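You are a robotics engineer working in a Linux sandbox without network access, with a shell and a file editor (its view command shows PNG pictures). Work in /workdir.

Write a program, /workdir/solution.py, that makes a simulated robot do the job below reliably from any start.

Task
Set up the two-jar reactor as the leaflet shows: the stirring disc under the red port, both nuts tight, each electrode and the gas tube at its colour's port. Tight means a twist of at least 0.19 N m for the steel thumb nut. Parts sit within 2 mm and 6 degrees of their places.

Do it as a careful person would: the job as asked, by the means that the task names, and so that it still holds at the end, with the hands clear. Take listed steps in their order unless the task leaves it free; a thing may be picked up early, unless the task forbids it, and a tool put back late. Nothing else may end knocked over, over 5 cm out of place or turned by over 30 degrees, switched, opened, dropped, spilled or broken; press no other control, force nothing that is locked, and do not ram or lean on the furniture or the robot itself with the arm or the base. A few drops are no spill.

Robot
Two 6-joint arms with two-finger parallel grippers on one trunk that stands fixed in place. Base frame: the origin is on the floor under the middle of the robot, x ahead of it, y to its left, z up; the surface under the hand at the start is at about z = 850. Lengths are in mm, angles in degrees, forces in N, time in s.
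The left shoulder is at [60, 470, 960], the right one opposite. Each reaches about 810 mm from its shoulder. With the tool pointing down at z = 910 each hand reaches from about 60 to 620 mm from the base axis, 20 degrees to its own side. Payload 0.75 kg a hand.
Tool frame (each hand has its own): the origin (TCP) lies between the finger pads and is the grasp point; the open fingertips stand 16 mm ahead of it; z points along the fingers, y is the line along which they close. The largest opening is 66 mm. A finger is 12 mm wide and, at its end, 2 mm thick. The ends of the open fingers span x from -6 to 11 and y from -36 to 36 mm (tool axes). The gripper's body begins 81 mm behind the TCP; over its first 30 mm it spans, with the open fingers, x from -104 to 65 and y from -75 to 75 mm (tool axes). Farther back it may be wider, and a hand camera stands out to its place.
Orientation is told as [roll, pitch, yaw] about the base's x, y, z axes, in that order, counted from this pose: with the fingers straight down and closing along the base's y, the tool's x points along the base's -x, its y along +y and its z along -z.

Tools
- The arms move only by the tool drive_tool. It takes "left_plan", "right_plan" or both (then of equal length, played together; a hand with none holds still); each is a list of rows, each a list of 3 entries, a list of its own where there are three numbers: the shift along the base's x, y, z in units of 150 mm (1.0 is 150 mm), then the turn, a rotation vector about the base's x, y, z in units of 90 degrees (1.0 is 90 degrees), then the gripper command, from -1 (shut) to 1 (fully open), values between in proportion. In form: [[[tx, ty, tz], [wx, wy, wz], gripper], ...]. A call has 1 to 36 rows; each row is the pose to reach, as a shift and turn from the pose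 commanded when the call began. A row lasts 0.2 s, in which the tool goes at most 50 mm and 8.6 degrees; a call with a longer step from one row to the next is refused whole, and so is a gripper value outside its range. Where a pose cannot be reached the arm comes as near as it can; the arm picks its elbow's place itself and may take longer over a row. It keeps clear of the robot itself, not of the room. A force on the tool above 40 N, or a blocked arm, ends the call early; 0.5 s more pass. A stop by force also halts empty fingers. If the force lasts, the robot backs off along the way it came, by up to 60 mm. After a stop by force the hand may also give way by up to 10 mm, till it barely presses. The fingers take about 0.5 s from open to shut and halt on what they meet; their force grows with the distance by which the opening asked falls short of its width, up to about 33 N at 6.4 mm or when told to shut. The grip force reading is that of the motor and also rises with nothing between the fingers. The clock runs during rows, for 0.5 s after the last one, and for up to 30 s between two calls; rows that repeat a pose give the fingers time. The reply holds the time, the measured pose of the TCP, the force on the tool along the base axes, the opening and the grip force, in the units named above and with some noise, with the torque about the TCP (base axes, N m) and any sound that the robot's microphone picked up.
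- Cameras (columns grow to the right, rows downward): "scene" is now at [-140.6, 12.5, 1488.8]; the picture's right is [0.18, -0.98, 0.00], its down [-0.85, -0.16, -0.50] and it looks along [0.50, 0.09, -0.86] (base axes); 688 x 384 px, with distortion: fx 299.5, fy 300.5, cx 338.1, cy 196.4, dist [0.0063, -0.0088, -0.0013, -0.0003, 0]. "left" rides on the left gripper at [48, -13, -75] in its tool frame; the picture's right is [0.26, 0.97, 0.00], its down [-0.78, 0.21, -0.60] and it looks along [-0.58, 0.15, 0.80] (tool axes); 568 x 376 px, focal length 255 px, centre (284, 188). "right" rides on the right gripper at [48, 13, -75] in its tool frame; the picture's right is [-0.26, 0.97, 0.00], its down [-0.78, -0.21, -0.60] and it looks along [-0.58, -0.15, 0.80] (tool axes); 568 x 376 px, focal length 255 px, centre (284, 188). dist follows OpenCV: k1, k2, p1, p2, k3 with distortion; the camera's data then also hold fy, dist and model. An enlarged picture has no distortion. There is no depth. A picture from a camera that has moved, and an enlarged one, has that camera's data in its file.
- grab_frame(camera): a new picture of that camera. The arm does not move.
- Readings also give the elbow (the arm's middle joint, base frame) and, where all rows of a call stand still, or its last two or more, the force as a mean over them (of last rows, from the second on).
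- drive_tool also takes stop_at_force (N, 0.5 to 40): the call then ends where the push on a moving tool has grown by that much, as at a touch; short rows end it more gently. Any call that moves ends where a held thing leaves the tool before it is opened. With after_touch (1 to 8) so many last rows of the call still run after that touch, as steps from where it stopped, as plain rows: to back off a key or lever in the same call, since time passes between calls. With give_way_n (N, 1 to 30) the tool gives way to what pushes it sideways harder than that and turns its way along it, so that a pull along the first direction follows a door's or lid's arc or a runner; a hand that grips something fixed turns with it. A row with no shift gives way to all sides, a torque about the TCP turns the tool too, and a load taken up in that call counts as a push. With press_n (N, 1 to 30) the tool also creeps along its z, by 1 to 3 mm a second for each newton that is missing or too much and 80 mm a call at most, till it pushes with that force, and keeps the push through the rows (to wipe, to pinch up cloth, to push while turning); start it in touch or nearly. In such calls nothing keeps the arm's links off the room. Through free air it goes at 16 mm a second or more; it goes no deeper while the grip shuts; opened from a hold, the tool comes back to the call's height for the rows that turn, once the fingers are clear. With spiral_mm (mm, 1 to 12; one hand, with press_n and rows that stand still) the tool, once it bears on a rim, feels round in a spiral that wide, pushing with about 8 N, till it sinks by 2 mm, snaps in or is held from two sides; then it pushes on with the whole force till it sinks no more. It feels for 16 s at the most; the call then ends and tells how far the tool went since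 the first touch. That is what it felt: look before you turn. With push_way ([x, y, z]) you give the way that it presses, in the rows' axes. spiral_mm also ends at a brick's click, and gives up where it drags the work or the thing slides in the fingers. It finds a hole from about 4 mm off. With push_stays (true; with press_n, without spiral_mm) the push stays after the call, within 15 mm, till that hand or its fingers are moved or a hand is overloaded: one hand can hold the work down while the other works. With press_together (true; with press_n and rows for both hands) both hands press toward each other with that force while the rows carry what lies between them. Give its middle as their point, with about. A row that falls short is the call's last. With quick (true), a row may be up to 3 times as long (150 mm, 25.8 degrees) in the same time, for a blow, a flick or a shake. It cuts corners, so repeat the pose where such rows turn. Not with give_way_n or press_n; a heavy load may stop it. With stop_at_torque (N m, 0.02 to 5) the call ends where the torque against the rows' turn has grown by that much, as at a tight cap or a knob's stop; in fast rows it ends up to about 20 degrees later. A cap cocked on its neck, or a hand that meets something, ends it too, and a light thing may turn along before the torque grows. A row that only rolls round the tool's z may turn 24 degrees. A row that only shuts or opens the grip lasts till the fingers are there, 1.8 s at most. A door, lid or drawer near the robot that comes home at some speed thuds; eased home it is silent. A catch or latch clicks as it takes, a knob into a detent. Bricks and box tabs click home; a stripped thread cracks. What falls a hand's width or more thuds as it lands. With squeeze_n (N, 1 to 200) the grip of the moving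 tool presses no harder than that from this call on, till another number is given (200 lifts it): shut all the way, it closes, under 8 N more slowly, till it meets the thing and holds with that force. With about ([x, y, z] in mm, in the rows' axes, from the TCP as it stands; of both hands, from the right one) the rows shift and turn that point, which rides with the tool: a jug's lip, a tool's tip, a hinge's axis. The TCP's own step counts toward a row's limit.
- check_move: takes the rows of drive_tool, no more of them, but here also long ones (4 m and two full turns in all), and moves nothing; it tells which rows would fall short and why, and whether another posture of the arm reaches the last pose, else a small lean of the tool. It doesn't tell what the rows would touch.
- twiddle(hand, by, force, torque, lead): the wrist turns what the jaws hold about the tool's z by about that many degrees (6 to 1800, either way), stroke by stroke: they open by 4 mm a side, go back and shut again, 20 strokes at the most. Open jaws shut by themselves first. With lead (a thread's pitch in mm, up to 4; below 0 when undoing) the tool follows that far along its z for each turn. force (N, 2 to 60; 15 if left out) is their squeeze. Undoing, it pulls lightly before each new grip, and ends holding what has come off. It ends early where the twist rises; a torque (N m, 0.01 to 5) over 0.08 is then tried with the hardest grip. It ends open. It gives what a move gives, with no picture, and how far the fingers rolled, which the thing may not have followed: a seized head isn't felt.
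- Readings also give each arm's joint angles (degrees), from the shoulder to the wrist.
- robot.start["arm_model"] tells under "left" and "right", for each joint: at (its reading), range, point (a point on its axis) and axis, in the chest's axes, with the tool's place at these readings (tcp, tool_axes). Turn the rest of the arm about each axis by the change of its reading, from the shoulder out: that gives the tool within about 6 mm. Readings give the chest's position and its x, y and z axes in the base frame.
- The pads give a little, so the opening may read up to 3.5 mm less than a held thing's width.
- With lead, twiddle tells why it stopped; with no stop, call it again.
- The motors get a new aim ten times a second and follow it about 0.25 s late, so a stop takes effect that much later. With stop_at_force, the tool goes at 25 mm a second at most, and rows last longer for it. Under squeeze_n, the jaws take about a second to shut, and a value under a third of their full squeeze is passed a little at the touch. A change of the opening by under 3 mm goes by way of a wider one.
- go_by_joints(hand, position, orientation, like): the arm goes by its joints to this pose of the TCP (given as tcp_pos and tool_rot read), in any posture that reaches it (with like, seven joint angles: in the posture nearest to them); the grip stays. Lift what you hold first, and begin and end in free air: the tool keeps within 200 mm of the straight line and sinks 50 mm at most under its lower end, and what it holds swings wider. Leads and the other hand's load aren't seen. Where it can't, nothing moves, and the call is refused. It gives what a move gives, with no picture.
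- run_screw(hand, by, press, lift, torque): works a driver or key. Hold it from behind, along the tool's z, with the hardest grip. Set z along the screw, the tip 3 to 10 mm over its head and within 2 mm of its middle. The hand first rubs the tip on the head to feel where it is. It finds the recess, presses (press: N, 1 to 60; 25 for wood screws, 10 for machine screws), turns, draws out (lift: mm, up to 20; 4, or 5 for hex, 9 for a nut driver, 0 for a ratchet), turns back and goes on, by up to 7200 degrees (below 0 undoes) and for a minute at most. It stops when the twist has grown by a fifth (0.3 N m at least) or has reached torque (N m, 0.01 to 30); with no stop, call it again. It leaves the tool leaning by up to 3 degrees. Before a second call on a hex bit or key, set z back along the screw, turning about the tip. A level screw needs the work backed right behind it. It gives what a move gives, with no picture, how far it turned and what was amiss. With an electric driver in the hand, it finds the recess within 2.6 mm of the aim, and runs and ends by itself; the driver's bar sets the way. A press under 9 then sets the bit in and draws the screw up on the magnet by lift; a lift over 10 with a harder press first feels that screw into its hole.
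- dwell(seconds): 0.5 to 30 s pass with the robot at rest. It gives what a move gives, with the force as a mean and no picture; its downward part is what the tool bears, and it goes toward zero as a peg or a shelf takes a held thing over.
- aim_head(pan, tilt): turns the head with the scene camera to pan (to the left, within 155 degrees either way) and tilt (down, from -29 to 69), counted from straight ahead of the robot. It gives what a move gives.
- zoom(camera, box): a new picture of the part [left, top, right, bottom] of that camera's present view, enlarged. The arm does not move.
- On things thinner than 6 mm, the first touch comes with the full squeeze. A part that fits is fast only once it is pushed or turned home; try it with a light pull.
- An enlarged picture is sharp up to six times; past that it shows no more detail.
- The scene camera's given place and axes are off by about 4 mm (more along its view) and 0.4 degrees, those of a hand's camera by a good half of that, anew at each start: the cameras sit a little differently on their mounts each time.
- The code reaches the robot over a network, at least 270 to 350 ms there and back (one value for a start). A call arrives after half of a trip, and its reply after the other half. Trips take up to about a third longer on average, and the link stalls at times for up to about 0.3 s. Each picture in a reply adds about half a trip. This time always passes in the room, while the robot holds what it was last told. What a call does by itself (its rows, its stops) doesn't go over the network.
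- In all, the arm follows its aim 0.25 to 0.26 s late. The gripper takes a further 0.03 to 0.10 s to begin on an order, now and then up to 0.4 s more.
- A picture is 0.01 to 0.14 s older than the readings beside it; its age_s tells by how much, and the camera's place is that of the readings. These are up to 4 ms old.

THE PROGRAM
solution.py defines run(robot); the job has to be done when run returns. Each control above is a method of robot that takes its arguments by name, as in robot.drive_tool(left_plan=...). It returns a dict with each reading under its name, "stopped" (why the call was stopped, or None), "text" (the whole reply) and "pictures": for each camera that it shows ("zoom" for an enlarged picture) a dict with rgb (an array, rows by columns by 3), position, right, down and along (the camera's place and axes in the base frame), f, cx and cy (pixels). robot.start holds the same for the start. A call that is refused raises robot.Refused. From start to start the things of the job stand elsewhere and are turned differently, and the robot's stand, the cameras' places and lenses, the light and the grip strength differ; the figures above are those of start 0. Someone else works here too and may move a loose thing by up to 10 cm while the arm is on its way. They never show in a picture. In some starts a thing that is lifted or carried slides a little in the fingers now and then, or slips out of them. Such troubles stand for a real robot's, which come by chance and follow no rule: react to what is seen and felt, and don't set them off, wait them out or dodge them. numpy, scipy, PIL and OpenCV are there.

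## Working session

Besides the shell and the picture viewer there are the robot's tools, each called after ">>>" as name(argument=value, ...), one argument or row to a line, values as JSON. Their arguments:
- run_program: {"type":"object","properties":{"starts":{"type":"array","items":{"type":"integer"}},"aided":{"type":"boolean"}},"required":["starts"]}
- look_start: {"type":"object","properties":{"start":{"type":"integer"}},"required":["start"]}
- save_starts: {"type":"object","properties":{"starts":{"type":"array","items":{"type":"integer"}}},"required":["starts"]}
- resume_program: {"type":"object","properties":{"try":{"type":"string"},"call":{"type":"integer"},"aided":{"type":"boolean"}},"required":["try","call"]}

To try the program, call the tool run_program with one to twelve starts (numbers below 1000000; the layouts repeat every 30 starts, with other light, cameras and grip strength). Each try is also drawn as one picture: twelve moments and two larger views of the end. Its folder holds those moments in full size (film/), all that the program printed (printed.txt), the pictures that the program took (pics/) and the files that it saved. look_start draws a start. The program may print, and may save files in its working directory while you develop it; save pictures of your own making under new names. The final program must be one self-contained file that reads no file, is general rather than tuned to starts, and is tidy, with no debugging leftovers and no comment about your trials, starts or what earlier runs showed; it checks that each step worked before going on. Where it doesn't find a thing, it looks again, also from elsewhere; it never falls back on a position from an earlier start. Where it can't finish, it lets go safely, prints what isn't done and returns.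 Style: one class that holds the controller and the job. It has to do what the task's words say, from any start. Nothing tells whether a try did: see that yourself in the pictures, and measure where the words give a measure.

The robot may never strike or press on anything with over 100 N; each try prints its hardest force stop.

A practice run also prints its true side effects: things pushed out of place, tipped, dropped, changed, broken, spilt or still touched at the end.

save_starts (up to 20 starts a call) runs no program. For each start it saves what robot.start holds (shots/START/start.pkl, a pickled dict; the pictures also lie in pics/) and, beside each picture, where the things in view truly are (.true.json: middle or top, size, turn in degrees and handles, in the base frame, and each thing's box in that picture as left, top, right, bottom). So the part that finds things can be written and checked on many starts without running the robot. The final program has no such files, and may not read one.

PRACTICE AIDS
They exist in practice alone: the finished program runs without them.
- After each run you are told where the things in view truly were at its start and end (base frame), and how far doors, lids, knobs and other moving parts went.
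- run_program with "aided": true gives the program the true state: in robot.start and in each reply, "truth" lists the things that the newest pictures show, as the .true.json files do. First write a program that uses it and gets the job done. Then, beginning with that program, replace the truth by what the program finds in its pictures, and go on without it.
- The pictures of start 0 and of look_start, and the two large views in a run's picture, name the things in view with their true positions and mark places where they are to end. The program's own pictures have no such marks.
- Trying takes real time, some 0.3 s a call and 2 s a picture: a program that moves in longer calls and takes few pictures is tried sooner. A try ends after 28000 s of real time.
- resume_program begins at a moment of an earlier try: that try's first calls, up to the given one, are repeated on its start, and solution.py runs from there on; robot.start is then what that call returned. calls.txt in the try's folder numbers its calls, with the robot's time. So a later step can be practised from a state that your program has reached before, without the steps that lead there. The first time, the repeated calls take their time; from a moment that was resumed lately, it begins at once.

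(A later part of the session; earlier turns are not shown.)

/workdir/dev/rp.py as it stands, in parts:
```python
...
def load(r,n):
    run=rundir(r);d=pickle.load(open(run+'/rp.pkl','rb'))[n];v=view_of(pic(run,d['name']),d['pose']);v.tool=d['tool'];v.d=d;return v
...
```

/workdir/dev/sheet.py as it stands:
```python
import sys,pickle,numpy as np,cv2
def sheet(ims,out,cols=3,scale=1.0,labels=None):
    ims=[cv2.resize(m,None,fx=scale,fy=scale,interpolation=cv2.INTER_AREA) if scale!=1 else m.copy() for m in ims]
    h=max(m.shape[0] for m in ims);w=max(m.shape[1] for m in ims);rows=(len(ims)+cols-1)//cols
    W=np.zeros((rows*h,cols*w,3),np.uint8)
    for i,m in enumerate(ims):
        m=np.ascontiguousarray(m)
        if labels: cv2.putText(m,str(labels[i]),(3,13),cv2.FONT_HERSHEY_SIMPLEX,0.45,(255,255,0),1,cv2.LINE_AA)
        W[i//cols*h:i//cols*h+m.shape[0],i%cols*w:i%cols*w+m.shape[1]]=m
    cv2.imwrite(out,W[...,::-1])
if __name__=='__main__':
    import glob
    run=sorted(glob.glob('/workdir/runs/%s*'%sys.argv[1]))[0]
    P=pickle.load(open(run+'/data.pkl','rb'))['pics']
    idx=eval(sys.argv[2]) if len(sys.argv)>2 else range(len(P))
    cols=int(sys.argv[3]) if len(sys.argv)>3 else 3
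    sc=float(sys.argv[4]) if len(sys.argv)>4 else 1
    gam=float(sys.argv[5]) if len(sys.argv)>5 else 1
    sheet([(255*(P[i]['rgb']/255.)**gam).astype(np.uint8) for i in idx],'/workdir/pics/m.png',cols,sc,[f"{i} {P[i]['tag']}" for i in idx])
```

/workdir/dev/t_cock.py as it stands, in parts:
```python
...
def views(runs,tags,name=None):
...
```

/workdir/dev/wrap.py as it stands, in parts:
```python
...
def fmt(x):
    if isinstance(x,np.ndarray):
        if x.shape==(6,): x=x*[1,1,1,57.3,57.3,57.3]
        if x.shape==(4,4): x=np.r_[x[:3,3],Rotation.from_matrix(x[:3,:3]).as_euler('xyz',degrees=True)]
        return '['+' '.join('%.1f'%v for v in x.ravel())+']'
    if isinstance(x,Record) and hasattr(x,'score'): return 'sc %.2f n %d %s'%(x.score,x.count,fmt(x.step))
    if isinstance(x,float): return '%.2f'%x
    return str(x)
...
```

View /workdir/runs/041_start62/film.png

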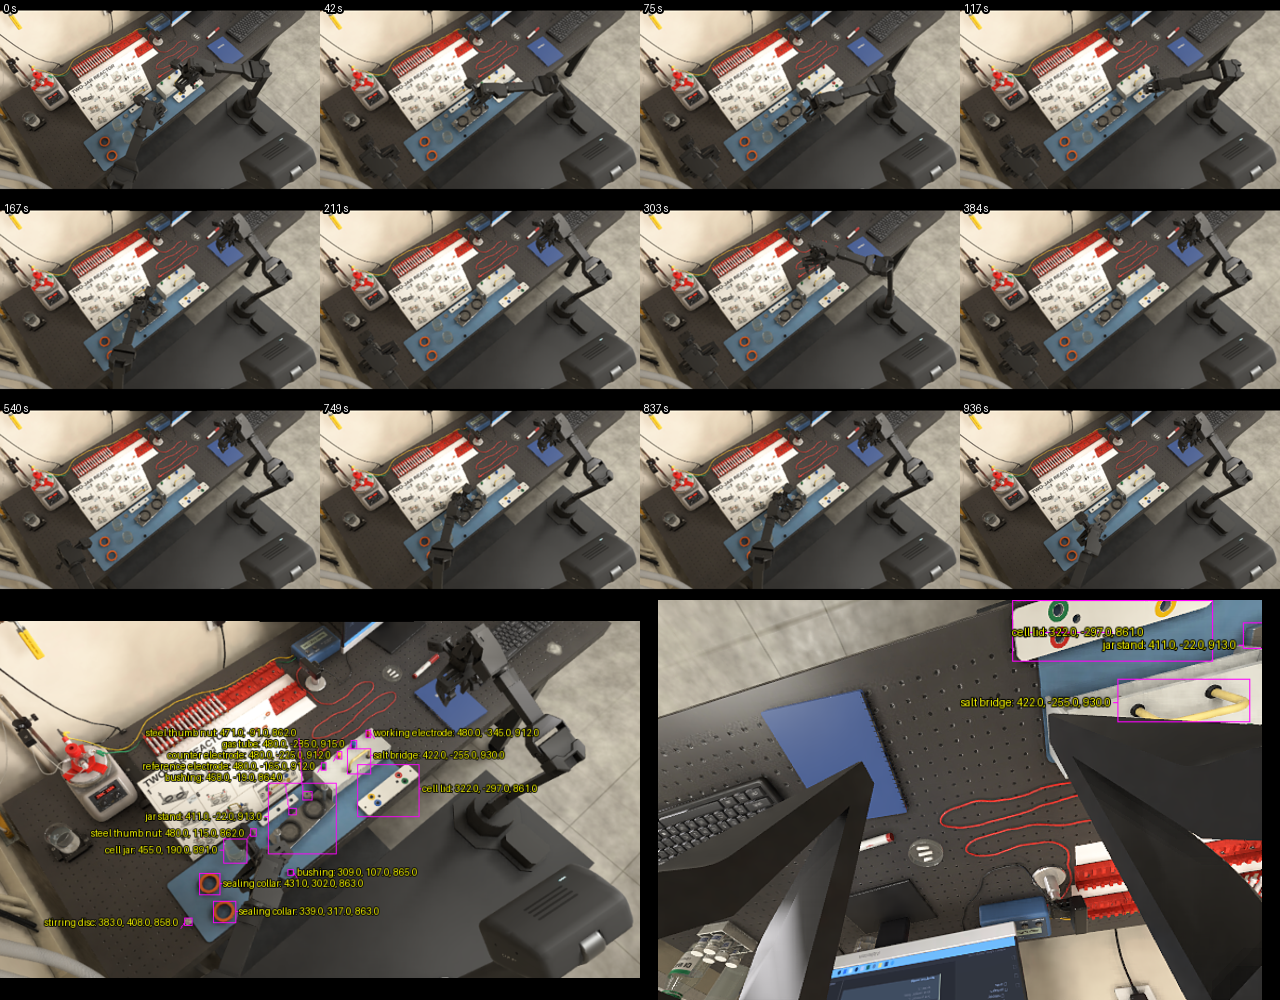

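```bash
cd /workdir/dev; sed -n '107,135p' ../runs/041_start62/calls.log | cut -c1-260; cat ov.py; python3 ov.py 041_start62 ov/081,ov/056,ov/109,ov/110,ov/113,ov/115,ov/116,ov/119,ov/137 3 1; python3 - <<'E'
from wrap import *
for v in pickle.load(open('/workdir/runs/041_start62/views.pkl','rb')):
    if 108<v['n']<120: print(v['n'],v['tag'],fmt(v['covers'][0].pose))
E
```

```text
107 160.9 drive_tool {'right_plan': 10} None | right joints allow a turn about the tool's z of: [170.0, -170.0]
108 166.9 drive_tool {'left_plan': 25} None | left joints allow a turn about the tool's z of: [140.0, -210.0]
109 166.9 grab_frame {'camera': 'left'} None | taken
110 166.9 zoom {'camera': 'left', 'box': [233.60890131493278, 109.99506670989983, 328.2755679815994, 172.6617333765665]} None | 6.00 times; it has an f, cx and cy of its own
111 169.9 drive_tool {'left_plan': 2} None | left joints allow a turn about the tool's z of: [140.0, -210.0]
112 171.5 drive_tool {'left_plan': 3} None | left joints allow a turn about the tool's z of: [140.0, -200.0]
113 171.5 zoom {'camera': 'left', 'box': [224.5719106316694, 59.58267745473165, 338.5987418573975, 135.06522770274887]} None | 4.98 times; it has an f, cx and cy of its own
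114 174.6 drive_tool {'left_plan': 7} None | left joints allow a turn about the tool's z of: [140.0, -210.0]
115 174.6 grab_frame {'camera': 'left'} None | taken
116 174.6 zoom {'camera': 'left', 'box': [207.95495667516758, 82.02647258320108, 302.6216233418342, 144.69313924986776]} None | 6.00 times; it has an f, cx and cy of its own
117 177.4 drive_tool {'left_plan': 2} None | left joints allow a turn about the tool's z of: [140.0, -210.0]
118 179.4 drive_tool {'left_plan': 5} None | left joints allow a turn about the tool's z of: [140.0, -200.0]
119 179.4 zoom {'camera': 'left', 'box': [234.52528504548584, 57.82277381233298, 349.7422066664383, 134.09313037831555]} None | 4.93 times; it has an f, cx and cy of its own
120 182.1 drive_tool {'left_plan': 5} None | left joints allow a turn about the tool's z of: [140.0, -200.0]
121 184.3 drive_tool {'left_plan': 7} None | left joints allow a turn about the tool's z of: [140.0, -200.0]
122 186.2 drive_tool {'left_plan': 5} None | left joints allow a turn about the tool's z of: [140.0, -200.0]
123 188.1 drive_tool {'left_plan': 5} None | left joints allow a turn about the tool's z of: [140.0, -200.0]
124 189.9 drive_tool {'left_plan': 5} None | left joints allow a turn about the tool's z of: [140.0, -200.0]
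125 191.8 drive_tool {'left_plan': 5} None | left joints allow a turn about the tool's z of: [140.0, -200.0]
126 193.6 drive_tool {'left_plan': 5} None | left joints allow a turn about the tool's z of: [140.0, -200.0]
127 195.5 drive_tool {'left_plan': 5} None | left joints allow a turn about the tool's z of: [140.0, -200.0]
128 197.3 drive_tool {'left_plan': 5} None | left joints allow a turn about the tool's z of: [140.0, -200.0]
129 199.2 drive_tool {'left_plan': 5} None | left joints allow a turn about the tool's z of: [140.0, -200.0]
130 200.9 drive_tool {'left_plan': 5} stopped in row 5 (left hand): the force on the tool passed its limit at 40 N (the readings are from after the stop); the commanded pose is now the measured one | left joints allow a turn about the tool's z of: [140.0, -200
131 202.4 drive_tool {'left_plan': 2} None | left joints allow a turn about the tool's z of: [140.0, -200.0] / stops so far: 1, the hardest at 40 N
132 203.8 drive_tool {'left_plan': 2} None | left joints allow a turn about the tool's z of: [140.0, -200.0] / stops so far: 1, the hardest at 40 N
133 204.9 drive_tool {'left_plan': 1} None | left joints allow a turn about the tool's z of: [140.0, -200.0] / stops so far: 1, the hardest at 40 N
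134 210.6 drive_tool {'left_plan': 24} None | left joints allow a turn about the tool's z of: [170.0, -170.0] / stops so far: 1, the hardest at 40 N
135 210.6 zoom {'camera': 'scene', 'box': [0, 0, 688, 384]} None | 1.00 times; it has an f, cx and cy of its own
import sys,glob,os,cv2
from sheet import sheet
run=sorted(glob.glob('/workdir/runs/%s*'%sys.argv[1]),key=len)[0];fs=[]
if os.path.exists('/workdir/pics/m.png'): os.remove('/workdir/pics/m.png')
for a in sys.argv[2].split(','): fs+=sorted(glob.glob(run+'/'+a[1:]+'*.png' if a[0]=='/' else run+'/ov/*'+a+'*'))
sheet([cv2.imread(f)[...,::-1] for f in fs],'/workdir/pics/m.png',int(sys.argv[3]) if len(sys.argv)>3 else 3,float(sys.argv[4]) if len(sys.argv)>4 else 1,[os.path.basename(f)[:-4] for f in fs])
109 look [52.5 -54.6 43.2 -179.4 39.2 110.4]
110 see_nut [52.5 -54.6 43.3 -179.4 39.2 110.5]
113 see_nut [80.4 -89.3 42.8 179.7 40.2 111.3]
115 look [67.7 -50.0 54.9 179.8 40.2 110.7]
116 see_nut [67.7 -50.0 54.7 179.8 40.2 110.7]
119 see_nut [82.6 -94.8 44.5 179.8 40.2 109.8]Traceback (most recent call last):
  File "/workdir/dev/ov.py", line 6, in <module>
    sheet([cv2.imread(f)[...,::-1] for f in fs],'/workdir/pics/m.png',int(sys.argv[3]) if len(sys.argv)>3 else 3,float(sys.argv[4]) if len(sys.argv)>4 else 1,[os.path.basename(f)[:-4] for f in fs])
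    ~~~~~^^^^^^^^^^^^^^^^^^^^^^^^^^^^^^^^^^^^^^^^^^^^^^^^^^^^^^^^^^^^^^^^^^^^^^^^^^^^^^^^^^^^^^^^^^^^^^^^^^^^^^^^^^^^^^^^^^^^^^^^^^^^^^^^^^^^^^^^^^^^^^^^^^^^^^^^^^^^^^^^^^^^^^^^^^^^^^^^^^^^^^^^^^^^
  File "/workdir/dev/sheet.py", line 4, in sheet
    h=max(m.shape[0] for m in ims);w=max(m.shape[1] for m in ims);rows=(len(ims)+cols-1)//cols
ValueError: max() iterable argument is empty
```

View /workdir/pics/m.png

```text
The path /workdir/pics/m.png does not exist. Please provide a valid path.
```

```bash
cd /workdir; ls; wc -l src/*.py; cat solution.py; ls keep; ls dev
```

```text
dev
keep
pics
runs
shots
sim.out
solution.py
src
src_bak1
src_bak2
src_bak3
src_bak4
src_bak5
src_bak6
src_bak7
start0
   368 src/a_geometry.py
   259 src/b_things.py
   362 src/c_vision.py
   516 src/d_robot.py
   729 src/e_handling.py
  2234 total
import sys; sys.path.insert(0,'/workdir/dev')
from wrap import *
def run(robot): Dev(robot).go()
039_start20
039_start21
039_start22
039_start23
039_start24
039_start25
039_start26
039_start27
039_start28
039_start29
039_start40
039_start43
041_start52
041_start55
041_start62
041_start67
041_start76
__pycache__
base.py
crop.py
db.pkl
dims.py
e1.py
e2.py
e3.py
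e4.py
e5.py
ed.py
fin.py
final.py
final_039.py
held39.pkl
held_bushing.pkl
job.py
lay.py
m_finger.py
m_lid.py
m_stand.py
m_world.py
m_world2.py
m_world3.py
mk.py
mkdb.py
o1.txt
o2.txt
ov.py
p1.py
p2.py
p3.py
p4.py
p5.py
p6.py
plot.py
poses.pkl
replay.py
rp.py
rv.py
scanb.pkl
shape.py
sheet.py
sim.py
sim2.py
t_3d.py
t_a.py
t_b.py
t_c.py
t_ck.py
t_cock.py
t_cock2.py
t_cock3.py
t_cock4.py
t_cock5.py
t_d.py
t_disc.py
t_disc2.py
t_fb.py
t_fing.py
t_first.py
t_hard.py
t_hard2.py
t_held39.py
t_hint.py
t_ins.py
t_jar.py
t_kin.py
t_lag.py
t_look.py
t_map.py
t_map2.py
t_peck.py
t_pull.py
t_pull2.py
t_rival.py
t_rock.py
t_rods.py
t_scanb.py
t_scanb2.py
t_scene.py
t_see.py
t_see2.py
t_settle.py
t_shut.py
t_sit.py
t_x.py
t_y.py
tilts39.pkl
tl.py
truth_11.pkl
truth_12.pkl
truth_14.pkl
truth_15.pkl
truth_17.pkl
truth_18.pkl
truth_3.pkl
truth_7.pkl
truth_8.pkl
truth_9.pkl
vis.py
wrap.py
x_disc.py
x_elbow.py
x_jar.py
x_lag.py
x_rock.py
x_settle.py
x_tight.py
```

```bash
cd /workdir; cat src/d_robot.py
```

```text
# ---------------------------------------------------------------- the robot at work

class Trouble(Exception):
    """A step didn't go as it should."""


class Reactor:
    """Drives the two arms through the steps of the leaflet."""

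    def __init__(self, robot):
        self.robot = robot
        self.reply = robot.start
        self.arms = [self.new_arm(name) for name in SIDES]
        self.board = body('board', BOARD)
        self.stand = body('stand', STAND)
        self.shades = [body('rack', RACK_SHADE), body('leaflet', LEAFLET, LEAFLET_POSE)]
        self.ground = np.full(CELLS, TABLE, np.float32)
        self.mapped = None, None
        self.unknown = [body('unknown', [block((-100, -400, 0), (130, 480, 135))])]
        self.loose = []
        self.placed = []
        self.todo = [copy(step) for step in STEPS]
        self.overhead = self.spots = self.likely = self.wish = None
        self.board_drawn = False
        self.lost_at = np.full(2, np.inf)
        self.upset = set()
        self.rockings = 0
        self.unrest = 0
        self.dice = np.random.default_rng(0)
        self.note(robot.start)
        for arm in self.arms:
            picture = robot.start['pictures'][arm.name]
            arm.aim = arm.read
            arm.told_mount = inv(shift(*arm.shoulder) @ arm.read) @ told_pose(picture)

    def new_arm(self, name):
        start = self.robot.start
        shoulder = np.add(start['chest position'], start['arm_model'][name]['point'][1])
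        return Record(name=name, side=SIDES[name], shoulder=shoulder, base=None, read=None,
                      errors=np.zeros(39), cov=np.diag(ERROR_SIZES ** 2), seen_at=np.zeros(6),
                      mount=camera_mount(SIDES[name]), tip=np.eye(4), opening=WIDEST,
                      width=WIDEST, force=np.zeros(3), lag=np.zeros(6), held=None, parked=False,
                      calibrated=False)

    # ------------------------------------------------------------ readings and the arms' model

    def note(self, reply):
        self.reply = reply
        for arm in self.arms:
            turn = Rotation.from_euler('xyz', reply[arm.name + '_tool_rot'], degrees=True)
            position = reply[arm.name + '_tcp_pos'] - arm.shoulder
            arm.read = framed(turn.as_matrix() @ DOWN[:3, :3], position)
            arm.width = reply[arm.name + '_grip_width']
            arm.force = np.array(reply[arm.name + '_wrist_force'])
            arm.twist = -arm.read[:3, Z] @ reply[arm.name + '_wrist_torque']
        return reply

    def tool(self, arm, joints=None):
        """Where the tool truly is in the work frame, now or at these joint readings."""
        joints = inverse(arm.read) if joints is None else joints
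        return arm.base @ forward(joints, arm.errors)[0] @ arm.tip

    def rough_joints(self, arm, tools):
        return inverse(inv(arm.base @ shift(*arm.errors[SHIFTS][:3])) @ tools) - arm.errors[OFFSETS]

    def joints_for(self, arm, tool):
        """The joint readings at which the tool truly has this pose."""
        joints = self.rough_joints(arm, tool)
        goal = inv(arm.base) @ tool @ inv(arm.tip)
        scale = np.array([1, 1, 1, 200, 200, 200])
        for _ in range(6):
            pose, slopes = forward(joints, arm.errors)
            J = slopes[:, OFFSETS] * scale[:, None]
            joints = joints + np.linalg.solve(J.T @ J + 30 * np.eye(6),
                                              J.T @ (gap(goal, pose) * scale))
        return joints

    def reading_for(self, arm, tool):
        return forward(self.joints_for(arm, tool))[0]

    # ------------------------------------------------------------ moving

    def drive(self, arm, steps, **options):
        """One call with a row for each step, a shift and a turn from the pose last commanded."""
        rows = [[list(step[:3] / 150), list(step[3:] / (90 * DEG)), 2 * arm.opening / WIDEST - 1]
                for step in steps]
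        self.note(self.robot.drive_tool(**{arm.name + '_plan': rows}, **options))
        arm.aim = arm.read if self.reply['stopped'] else nudged(arm.aim, steps[-1])
        return self.reply['stopped']

    def send(self, arm, path, rest=0, eager=10, **options):
        """Drives through poses as the arm reads them; tells why it was stopped, if it was.

        A joint trails its command by FRICTION_LAG, so one that turns round gets that much extra,
        the sooner the more eager the move is.
        """
        path = list(path) + [path[-1]] * rest
        while path:
            joints = start = inverse(arm.read)
            steps, lag, last = [np.zeros(6)], arm.lag, arm.read
            while path and len(steps) < 33 and norm(steps[-1][3:]) < 115 * DEG:
                before, joints = joints, inverse(path.pop(0))
                lag = np.clip(lag + eager * (joints - before), -FRICTION_LAG, FRICTION_LAG)
                pose = forward(joints + lag - arm.lag)[0]
                rows = int((norm(gap(pose, last).reshape(2, 3), axis=1) / LONGEST_ROW).max()) + 1
                steps += list(np.linspace(steps[-1], gap(pose, arm.read), rows + 1)[1:])
                last = pose
            stopped = self.drive(arm, steps[1:], **options)
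            end = inverse(arm.read)
            short = np.where(abs(end - start) > .5 * DEG, 0, joints - end)
            arm.lag = np.clip(lag + short, -FRICTION_LAG, FRICTION_LAG)
            if stopped:
                return stopped
        return None

    def glide(self, arm, goal, pace=25, **options):
        """Moves the tool straight to goal, by pace mm a row at the most."""
        path = stepped(straight(arm.read, self.reading_for(arm, goal)), pace)
        return self.send(arm, path, **options)

    def settle(self, arm, goal, across, along):
        """Glides to goal again and again, till the tool comes to rest near enough to it."""
        for count in range(9):
            miss = gap(goal, self.tool(arm)) / (1 + max(count - 2, 0) / 4)
            if norm(miss[:2]) < across and abs(miss[Z]) < along and norm(miss[3:]) < 1.5 * DEG:
                return
            eager = 10 if count == 0 and norm(miss[:3]) > 3 else .7
            if self.glide(arm, goal, 12, rest=CREEP_ROWS, eager=eager):
                return

    def grip(self, arm, opening, **options):
        arm.opening = float(np.clip(opening, 0, WIDEST))
        self.drive(arm, [np.zeros(6)] * 2, **options)

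    def check_hold(self, arm):
        if arm.held and not fits(arm.held.name, arm.width):
            raise Trouble('the %s slipped out of the fingers' % arm.held.name)

    def terrain(self, but=None, things=None):
        """The height map of the things as they stand, or of those given, but for one."""
        things = without(things or [self.stand, *self.unknown, *self.loose, *self.placed], but)
        key = [b.pose.round(1).tolist() for b in things]
        if key != self.mapped[0]:
            self.mapped = key, widened(piled(self.ground, things))
        return self.mapped[1]

    def strain(self, arm, tools):
        """How ill the arm takes these tool poses: 0 at ease, infinite out of reach."""
        joints = self.rough_joints(arm, tools)
        low, high = JOINT_RANGE
        spare = np.minimum(joints - low, high - joints) / DEG
        spare[..., 2] -= np.maximum(-arm.errors[2], 0) / DEG
        cost = (np.maximum(1 - spare / [20, 15, 32, 90, 30, 40], 0) ** 2) @ [9, 9, 26, 9, 12, 9]
        return np.where(spare.min(-1) < 0, np.inf, cost)

    def posture_cost(self, arm, tools, opening, terrain, tight=False):
        """Strain and lack of room at each of these tool poses; in a tight spot any room will do."""
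        cost = self.strain(arm, tools)
        possible = np.isfinite(cost)
        points, wish = hand_points(opening)
        points = carry(tools[possible], points)
        share = (clearance(terrain, points, .6 * (wish - 4)) / wish).min(-1, initial=1)
        lack = np.where(share < .3, np.inf, 80 * (1 - share) ** 2)
        if tight:
            room = clearance(terrain, points).min(-1, initial=9)
            lack = np.minimum(lack, np.where(room < 0, np.inf, 160 - 12 * room))
        cost[possible] += lack
        return cost

    def climb(self, arm, tool, height, slant=0):
        """The way from a pose up to a height, drawn in where the arm's reach demands it.

        With slant it first goes that many times as far to the arm's own side as it is drawn in.
        """
        wrist = point(tool, z=-LINKS[5, Z]) - arm.base[:3, 3]
        reach, span = max(norm(wrist), EASY_REACH), norm(wrist[:2])

        def way(t):
            lift = t * max(height - tool[Z, 3], 0)
            excess = max(span - max(reach ** 2 - (wrist[Z] + lift) ** 2, 0) ** .5, 0)
            aside = spin(Z, arm.side * min(slant * excess, 110) / span)
            drawn = point(aside, *wrist[:2] * (1 - excess / span))
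            return shift(*(drawn - wrist)[:2], lift) @ tool
        return way

    def climbing_room(self, arm, tool, points, terrain):
        """The least room of the points where the best way up leaves the vertical, and its slant."""
        best = -np.inf, 0
        for slant in (0, 1.3, 2.8):
            way = self.climb(arm, tool, 330, slant)
            tools = np.array(list(map(way, np.linspace(0, 1, 16))))
            tools = tools[norm(tools[:, :2, 3] - tool[:2, 3], axis=1) > 1]
            room = clearance(terrain, carry(tools, points)).min(initial=MARGINS[-1])
            if room > best[0]:
                best = room, slant
            if room >= 9:
                break
        return best

    def travel(self, arm, goal, pace=35):
        """Takes the tool to goal over everything that stands in the way."""
        if arm.parked:
            for other in self.arms:
                if other is not arm:
                    self.park(other)
        arm.parked = False
        if not arm.held and arm.opening < arm.width - 3:
            self.grip(arm, arm.opening)
        terrain = self.terrain()
        points = hand_points(max(arm.opening, arm.width))[0]
        if arm.held:
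            points = np.r_[points, carry(arm.held.pose, skin(arm.held.solids, 8))]

        def room(tools):
            spots = carry(np.array(tools), points)
            return sum(clearance(terrain, spots, below).min() for below in (0, 8, 20))

        start = self.tool(arm)
        if arm.opening > arm.width + 3 and room([start]) < 9:
            opening, arm.opening = arm.opening, arm.width
            self.glide(arm, self.climb(arm, start, start[Z, 3] + 35)(1))
            start, arm.opening = self.tool(arm), opening
        wanted = min(room([start]), room([goal]))
        ends = [(end, self.climbing_room(arm, end, points, terrain)[1]) for end in (start, goal)]
        best = None
        for height in np.arange(min(start[Z, 3], goal[Z, 3]), 360, 20):
            up, down = (self.climb(arm, end, height, slant) for end, slant in ends)
            first, last = self.joints_for(arm, up(1)), self.joints_for(arm, down(1))
            swing = np.linspace(first, last, max(10, int(abs(last - first).max() / .05)))
            tools = [self.tool(arm, q) for q in swing]
            length = norm(np.diff([t[:3, 3] for t in tools], axis=0), axis=1).sum()
            lack = (3 * MARGINS[-1] if length > 60 else wanted) - room(tools)
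            if best is None or lack < best[0]:
                best = lack, up, first, last, down
            if lack <= 0:
                break
        _, up, first, last, down = best
        path = (stepped(lambda t: self.reading_for(arm, up(t)), pace, 0)
                + stepped(lambda t: forward(first + t * (last - first))[0], pace)
                + stepped(lambda t: self.reading_for(arm, down(1 - t)), pace * .7, 0))
        if self.send(arm, path):
            self.check_hold(arm)
            raise Trouble('the %s arm was stopped on its way' % arm.name)

    def park(self, arm, ahead=270, out=10):
        """Takes the hand up and out to its own side."""
        if not arm.parked:
            self.travel(arm, arm.base @ shift(ahead, out * arm.side, 210) @ DOWN)
            arm.parked = True

    # ------------------------------------------------------------ looking

    def picture(self, arm, points=None, margin=0):
        """A view of the hand's camera; with points, enlarged to them and a margin round them."""
        if points is None:
            picture = self.robot.grab_frame(camera=arm.name)['pictures'][arm.name]
        else:
            whole = view_of(self.robot.start['pictures'][arm.name], self.tool(arm) @ arm.mount)
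            size = np.array(whole.rgb.shape[1::-1])
            pixels = project(whole, carry(shift(*point(compass(4), margin).T), points))
            pixels = np.clip(pixels.reshape(-1, 2), 0, size)
            half = size * np.clip(((np.ptp(pixels, axis=0) + 14) / size).max(), 1 / 6, 1) / 2
            centre = np.clip((pixels.min(0) + pixels.max(0)) / 2, half, size - half)
            box = np.clip(np.r_[centre - half, centre + half], 0, np.r_[size, size])
            picture = self.robot.zoom(camera=arm.name, box=box.tolist())['pictures']['zoom']
        arm.read = shift(*-arm.shoulder) @ told_pose(picture) @ inv(arm.told_mount)
        return self.aimed(arm, view_of(picture, None))

    def aimed(self, arm, view):
        """The view with its pose and its covers set from where the hand now is."""
        tool = self.tool(arm)
        view.pose = tool @ arm.mount
        view.covers = [body('fingers', finger_covers(arm.width), tool)]
        return view

    def landmarks(self):
        return [self.board, self.stand] + [b for b in self.placed if b.name == 'lid']

    def things(self, *but):
        """The things that can't be seen through, but for some."""
        every = [self.board, self.stand, *self.shades, *self.loose, *self.placed]
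        return [b for b in without(every, *but) if b.name != 'jar']

    def look(self, arm):
        """Takes a picture and calibrates the arm by the board and the stand in it."""
        view = self.picture(arm)
        joints = inverse(arm.read)
        keep = np.ones(39)
        keep[REMAINDER] = np.exp(-norm(joints - arm.seen_at) / .5)
        arm.errors = arm.errors * keep
        arm.cov = arm.cov * np.outer(keep, keep) + np.diag((1 - keep ** 2) * ERROR_SIZES ** 2)
        arm.seen_at = joints

        view = self.aimed(arm, view)
        pose, slopes = forward(joints, arm.errors)
        pose = arm.base @ pose
        expected = slopes @ arm.cov @ slopes.T
        marks = self.landmarks()
        others = self.things(*marks) + (moved([arm.held], self.tool(arm)) if arm.held else [])
        found = search([view], marks, pose[:3, 3], expected, others)
        view.found = found
        if found.count > 40 and found.score > (.5 if arm.calibrated else .62):
            arm.calibrated = True
            seen = inv(arm.base) @ inv(motion(found.step, pose[:3, 3])) @ pose
            before = arm.errors
            for _ in range(3):
                pose, slopes = forward(joints, arm.errors)
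                gain = arm.cov @ slopes.T @ inv(slopes @ arm.cov @ slopes.T)
                arm.errors = before + gain @ (gap(seen, pose) + slopes @ (arm.errors - before))
            gained = np.eye(39) - gain @ slopes
            arm.cov = gained @ arm.cov @ gained.T + gain @ found.cov @ gain.T
        return self.aimed(arm, view)

    def find_fingers(self, arm, views):
        """Learns from views with the fingers open where the fingertips lie from the camera."""
        nominal = camera_mount(arm.side)
        views = [Record(**{**vars(view), 'pose': nominal, 'covers': []}) for view in views]
        fingers = [body('fingers', finger_edges(arm.width))]
        found = search(views, fingers, nominal[:3, 3], spread(2.2, .15))
        arm.tip = motion(found.step, nominal[:3, 3])
        arm.mount = inv(arm.tip) @ nominal
        self.trace('fingers', found)
        return found.score > .6

    def vantage(self, arm, target, distance, like=DOWN):
        """A free tool pose, turned much like like, that points at target from that far."""
        yaws, tilts = np.meshgrid(np.arange(-180, 180, 15) * DEG, np.arange(-40, 61, 10) * DEG)
        turns = np.r_[[framed(like[:3, :3], (0, 0, 0))],
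                      spin(Z, yaws.ravel()) @ spin(Y, -tilts.ravel()) @ DOWN]
        unlike = Rotation.from_matrix(turns[:, :3, :3] @ like[:3, :3].T).magnitude() / DEG
        terrain, things = self.terrain(), self.things()
        options = []
        for farther in (0, 30, 70):
            tools = shift(*target) @ turns @ shift(z=-distance - farther)
            cost = self.posture_cost(arm, shift(z=-8) @ tools, WIDEST, terrain)
            cost += unlike / 4 + (lean(turns @ DOWN) / 15) ** 2 + farther / 8
            options += [(c, tool) for c, tool in zip(cost, tools) if np.isfinite(c)]
        options.sort(key=lambda option: option[0])
        for _, tool in options[:150]:
            eye = (tool @ arm.mount)[:3, 3]
            if not hidden(things, eye, np.array([target + 22 * unit(eye - target)]))[0]:
                return tool
        if not options:
            raise Trouble('the %s hand has no place to look from' % arm.name)
        return options[0][1]

    def overview(self):
        """A view of the scene camera, with its pose in the base frame."""
        height, width = self.robot.start['pictures']['scene']['rgb'].shape[:2]
        picture = self.robot.zoom(camera='scene', box=[0, 0, width, height])['pictures']['zoom']
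        return view_of(picture, told_pose(picture))

    def map_ground(self):
        bases = [body('base', [tube(105, -110, -50), tube(70, -50, 60)], arm.base)
                 for arm in self.arms]
        self.ground = piled(bare_table(), [self.board, self.shades[1], *bases])
        self.mapped = None, None

    def find_stand(self):
        """Sets the work frame from the scene camera, with the hands out of its way."""
        for arm in self.arms:
            arm.base = shift(*arm.shoulder - [350, 0, MAT_HEIGHT])
            self.glide(arm, self.climb(arm, self.tool(arm), 300)(1), 30)
        for ahead, out in ((270, 10), (170, -40), (300, -120)):
            for arm in self.arms:
                arm.parked = False
                self.park(arm, ahead, out)
            view = self.overview()
            frame, score = board_place(view, [self.board, self.stand], self.shades)
            self.trace('board', frame, score)
            if score > .25:
                break
        else:
            raise Trouble('the set-up board is not in view')
        for arm in self.arms:
            arm.base = shift(*arm.shoulder - point(frame))
        self.overhead = inv(frame) @ view.pose
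        self.map_ground()
        self.spots = np.r_[free_ground(self.terrain(things=[self.stand]), 16, 6),
                           grid((30, 110), (-370, -150), 16, RACK_TOP)] + 12 * UP
        self.likely = np.exp(-np.maximum(past_mat(self.spots)[0], 0) / 70)
        self.wish = self.likely.copy()

    def follow_board(self):
        """Moves the work frame along with the board, if the scene camera shows that it has slid."""
        for arm in self.arms:
            self.park(arm)
        view, origin = self.overview(), np.zeros(3)
        view.pose = self.overhead
        cov, others = spread((15, 10, .1), (.02, .02, 3)), self.things(self.board)
        still = fit([view], [self.board], origin, cov / 400, others)
        found = search([view], [self.board], origin, cov, others)
        self.trace('slid', view, moved([self.board], motion(found.step, origin)), still, found)
        if found.score > max(1.2 * still.score, .25):
            back = inv(motion(found.step, origin))
            self.overhead = back @ self.overhead
            for thing in [self.shades[1]] + [b for b in self.loose if past_mat(middle(b))[0] > 0]:
                thing.pose = back @ thing.pose
            for arm in self.arms:
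                arm.base = back @ arm.base
                arm.cov = arm.cov + np.diag(SLIDE_ERRORS ** 2)
            self.map_ground()

    def calibrate(self, arm):
        """Shows the stand to the hand's camera from several sides."""
        views = []
        for x, y in ((0, 50), (-55, 130), (40, 250), (60, 60), (-40, 0), (0, 120), (0, -40)):
            self.travel(arm, self.vantage(arm, np.array([x, y * arm.side, 0.]), 200))
            views.append(self.scan(arm))
            if len(views) > 2 and arm.calibrated and self.find_fingers(arm, views):
                return
        raise Trouble('the %s hand does not see the stand' % arm.name)

    # ------------------------------------------------------------ finding the parts

    def missing(self, name):
        """Whether fewer of these parts are known than are needed."""
        return (sum(step.name == name for step in STEPS)
                > sum(b.name == name for b in self.loose + self.placed))

    def recognise(self, arm, thing, doubt):
        """Takes an enlarged picture of a thing and, if it is there, corrects its pose."""
        view = self.picture(arm, extent(thing), 2 * doubt)
        others = self.things(thing)
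        found = matched(view, thing, others, doubt)
        if any(b is thing for b in self.loose):
            found.good = confirms(thing.name, found)
        else:
            found.good = convincing(view, thing.name, found, others)
        if found.good:
            thing.pose = found.pose
        self.trace('see_' + thing.name, view, [part(thing.name, found.pose)], found, found.good, found.pose, getattr(thing, 'share', ''))
        return found

    def vacant(self, name, spots):
        """At which spots such a part could stand without running into one that is known."""
        free = np.ones(spots.shape[:-1], bool)
        for b in self.loose + [b for b in self.placed if b.name in SMALL_PARTS]:
            if b.name not in LONG_PARTS:
                least = (GRIPS[b.name].width + GRIPS[name].width * (name != 'lid')) / 2 - 4
                free &= norm(spots[..., :2] - middle(b)[:2], axis=-1) > least
        return free

    def guesses(self, view, name, lying):
        """Where the view may show such a part, apart from the things that are known."""
        spots = np.empty((0, 3)) if lying else np.reshape(SLOTS.get(name, []), (-1, 3))
        if lying or name not in (*PORTS, 'bridge'):
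            terrain = self.terrain(things=[self.stand, *self.loose, *self.placed])
            room = 0 if name == 'lid' else .3 * GRIPS[name].width
            spots = np.r_[spots, free_ground(terrain, 2 if room < 10 else 3, room)]
            if name in self.upset and name in SMALL_PARTS:
                lids = [b for b in self.loose + self.placed if b.name == 'lid']
                spots = np.vstack([spots, *(carry(lid.pose, LID_FACE) for lid in lids)])
        spots = spots[self.vacant(name, spots)]
        return hints(view, name, spots, resting_poses(name, lying), self.things())

    def scan(self, arm):
        """Takes a picture, and a closer one of each place where it may show a missing part."""
        view = self.look(arm)
        if arm.calibrated:
            for name, look in LOOKS.items():
                for lying in (False, True) if name in self.upset and look.lying else (False,):
                    for guess in self.guesses(view, name, lying) if self.missing(name) else ():
                        if (self.missing(name) and self.recognise(arm, guess, 3).good
                                and self.vacant(name, middle(guess))):
                            self.loose.append(guess)
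            self.wish[in_sight(view, self.spots, self.things())] *= .25
        return view

    def outlooks(self):
        """Poses of the hands over the table, the spots that each one shows, and its ease."""
        yaws, tilts = np.arange(-90, 91, 45) * DEG, np.array([-15, 5, 30]) * DEG
        turns = spin(Z, yaws[:, None]) @ spin(Y, -tilts)
        places = shift(*grid((-140, 221), (-480, 541), 60, 195).T)
        tools = (places[:, None, None] @ turns @ DOWN).reshape(-1, 4, 4)
        terrain, things = self.terrain(), self.things()
        options = []
        for arm in self.arms:
            view = view_of(self.robot.start['pictures'][arm.name], None)
            costs = self.posture_cost(arm, shift(z=-10) @ tools, WIDEST, terrain)
            for tool, cost in zip(tools[costs < 8], costs[costs < 8]):
                view.pose = tool @ arm.mount
                view.covers = [body('fingers', finger_covers(WIDEST), tool)]
                options.append((arm, tool, in_sight(view, self.spots, things), 1 - cost / 30))
        return map(np.array, zip(*options))

    def look_for(self, names, most=24):
        """Looks from one place after another, where most is unseen, till the parts are found."""
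        if not any(map(self.missing, names)):
            return
        arms, tools, shown, ease = self.outlooks()
        ease *= 1 - self.unrest / 40 * self.dice.random(len(ease))
        rarity = (shown.sum(0) + 5.) ** -.5
        for count in range(most):
            if count == 5:
                self.upset.add('bushing')
                self.wish += self.likely / 2
            busy = np.array([.6 if arm.parked else 1 for arm in arms])
            k = (shown @ (self.wish * rarity) * ease * busy).argmax()
            ease[k] = 0
            arms[k].opening = WIDEST
            self.travel(arms[k], tools[k])
            self.scan(arms[k])
            if not any(map(self.missing, names)):
                return
        self.upset.update(names)

    def forget(self, thing):
        """Notes that a thing isn't where it was, so that it is looked for round there first."""
        self.loose, self.placed = without(self.loose, thing), without(self.placed, thing)
        self.lost_at = middle(thing)[:2]
        self.upset.add(thing.name)
        apart = norm(self.spots[:, :2] - self.lost_at, axis=1)
        self.wish = np.exp(-apart / 60) + .02 * self.likely
```

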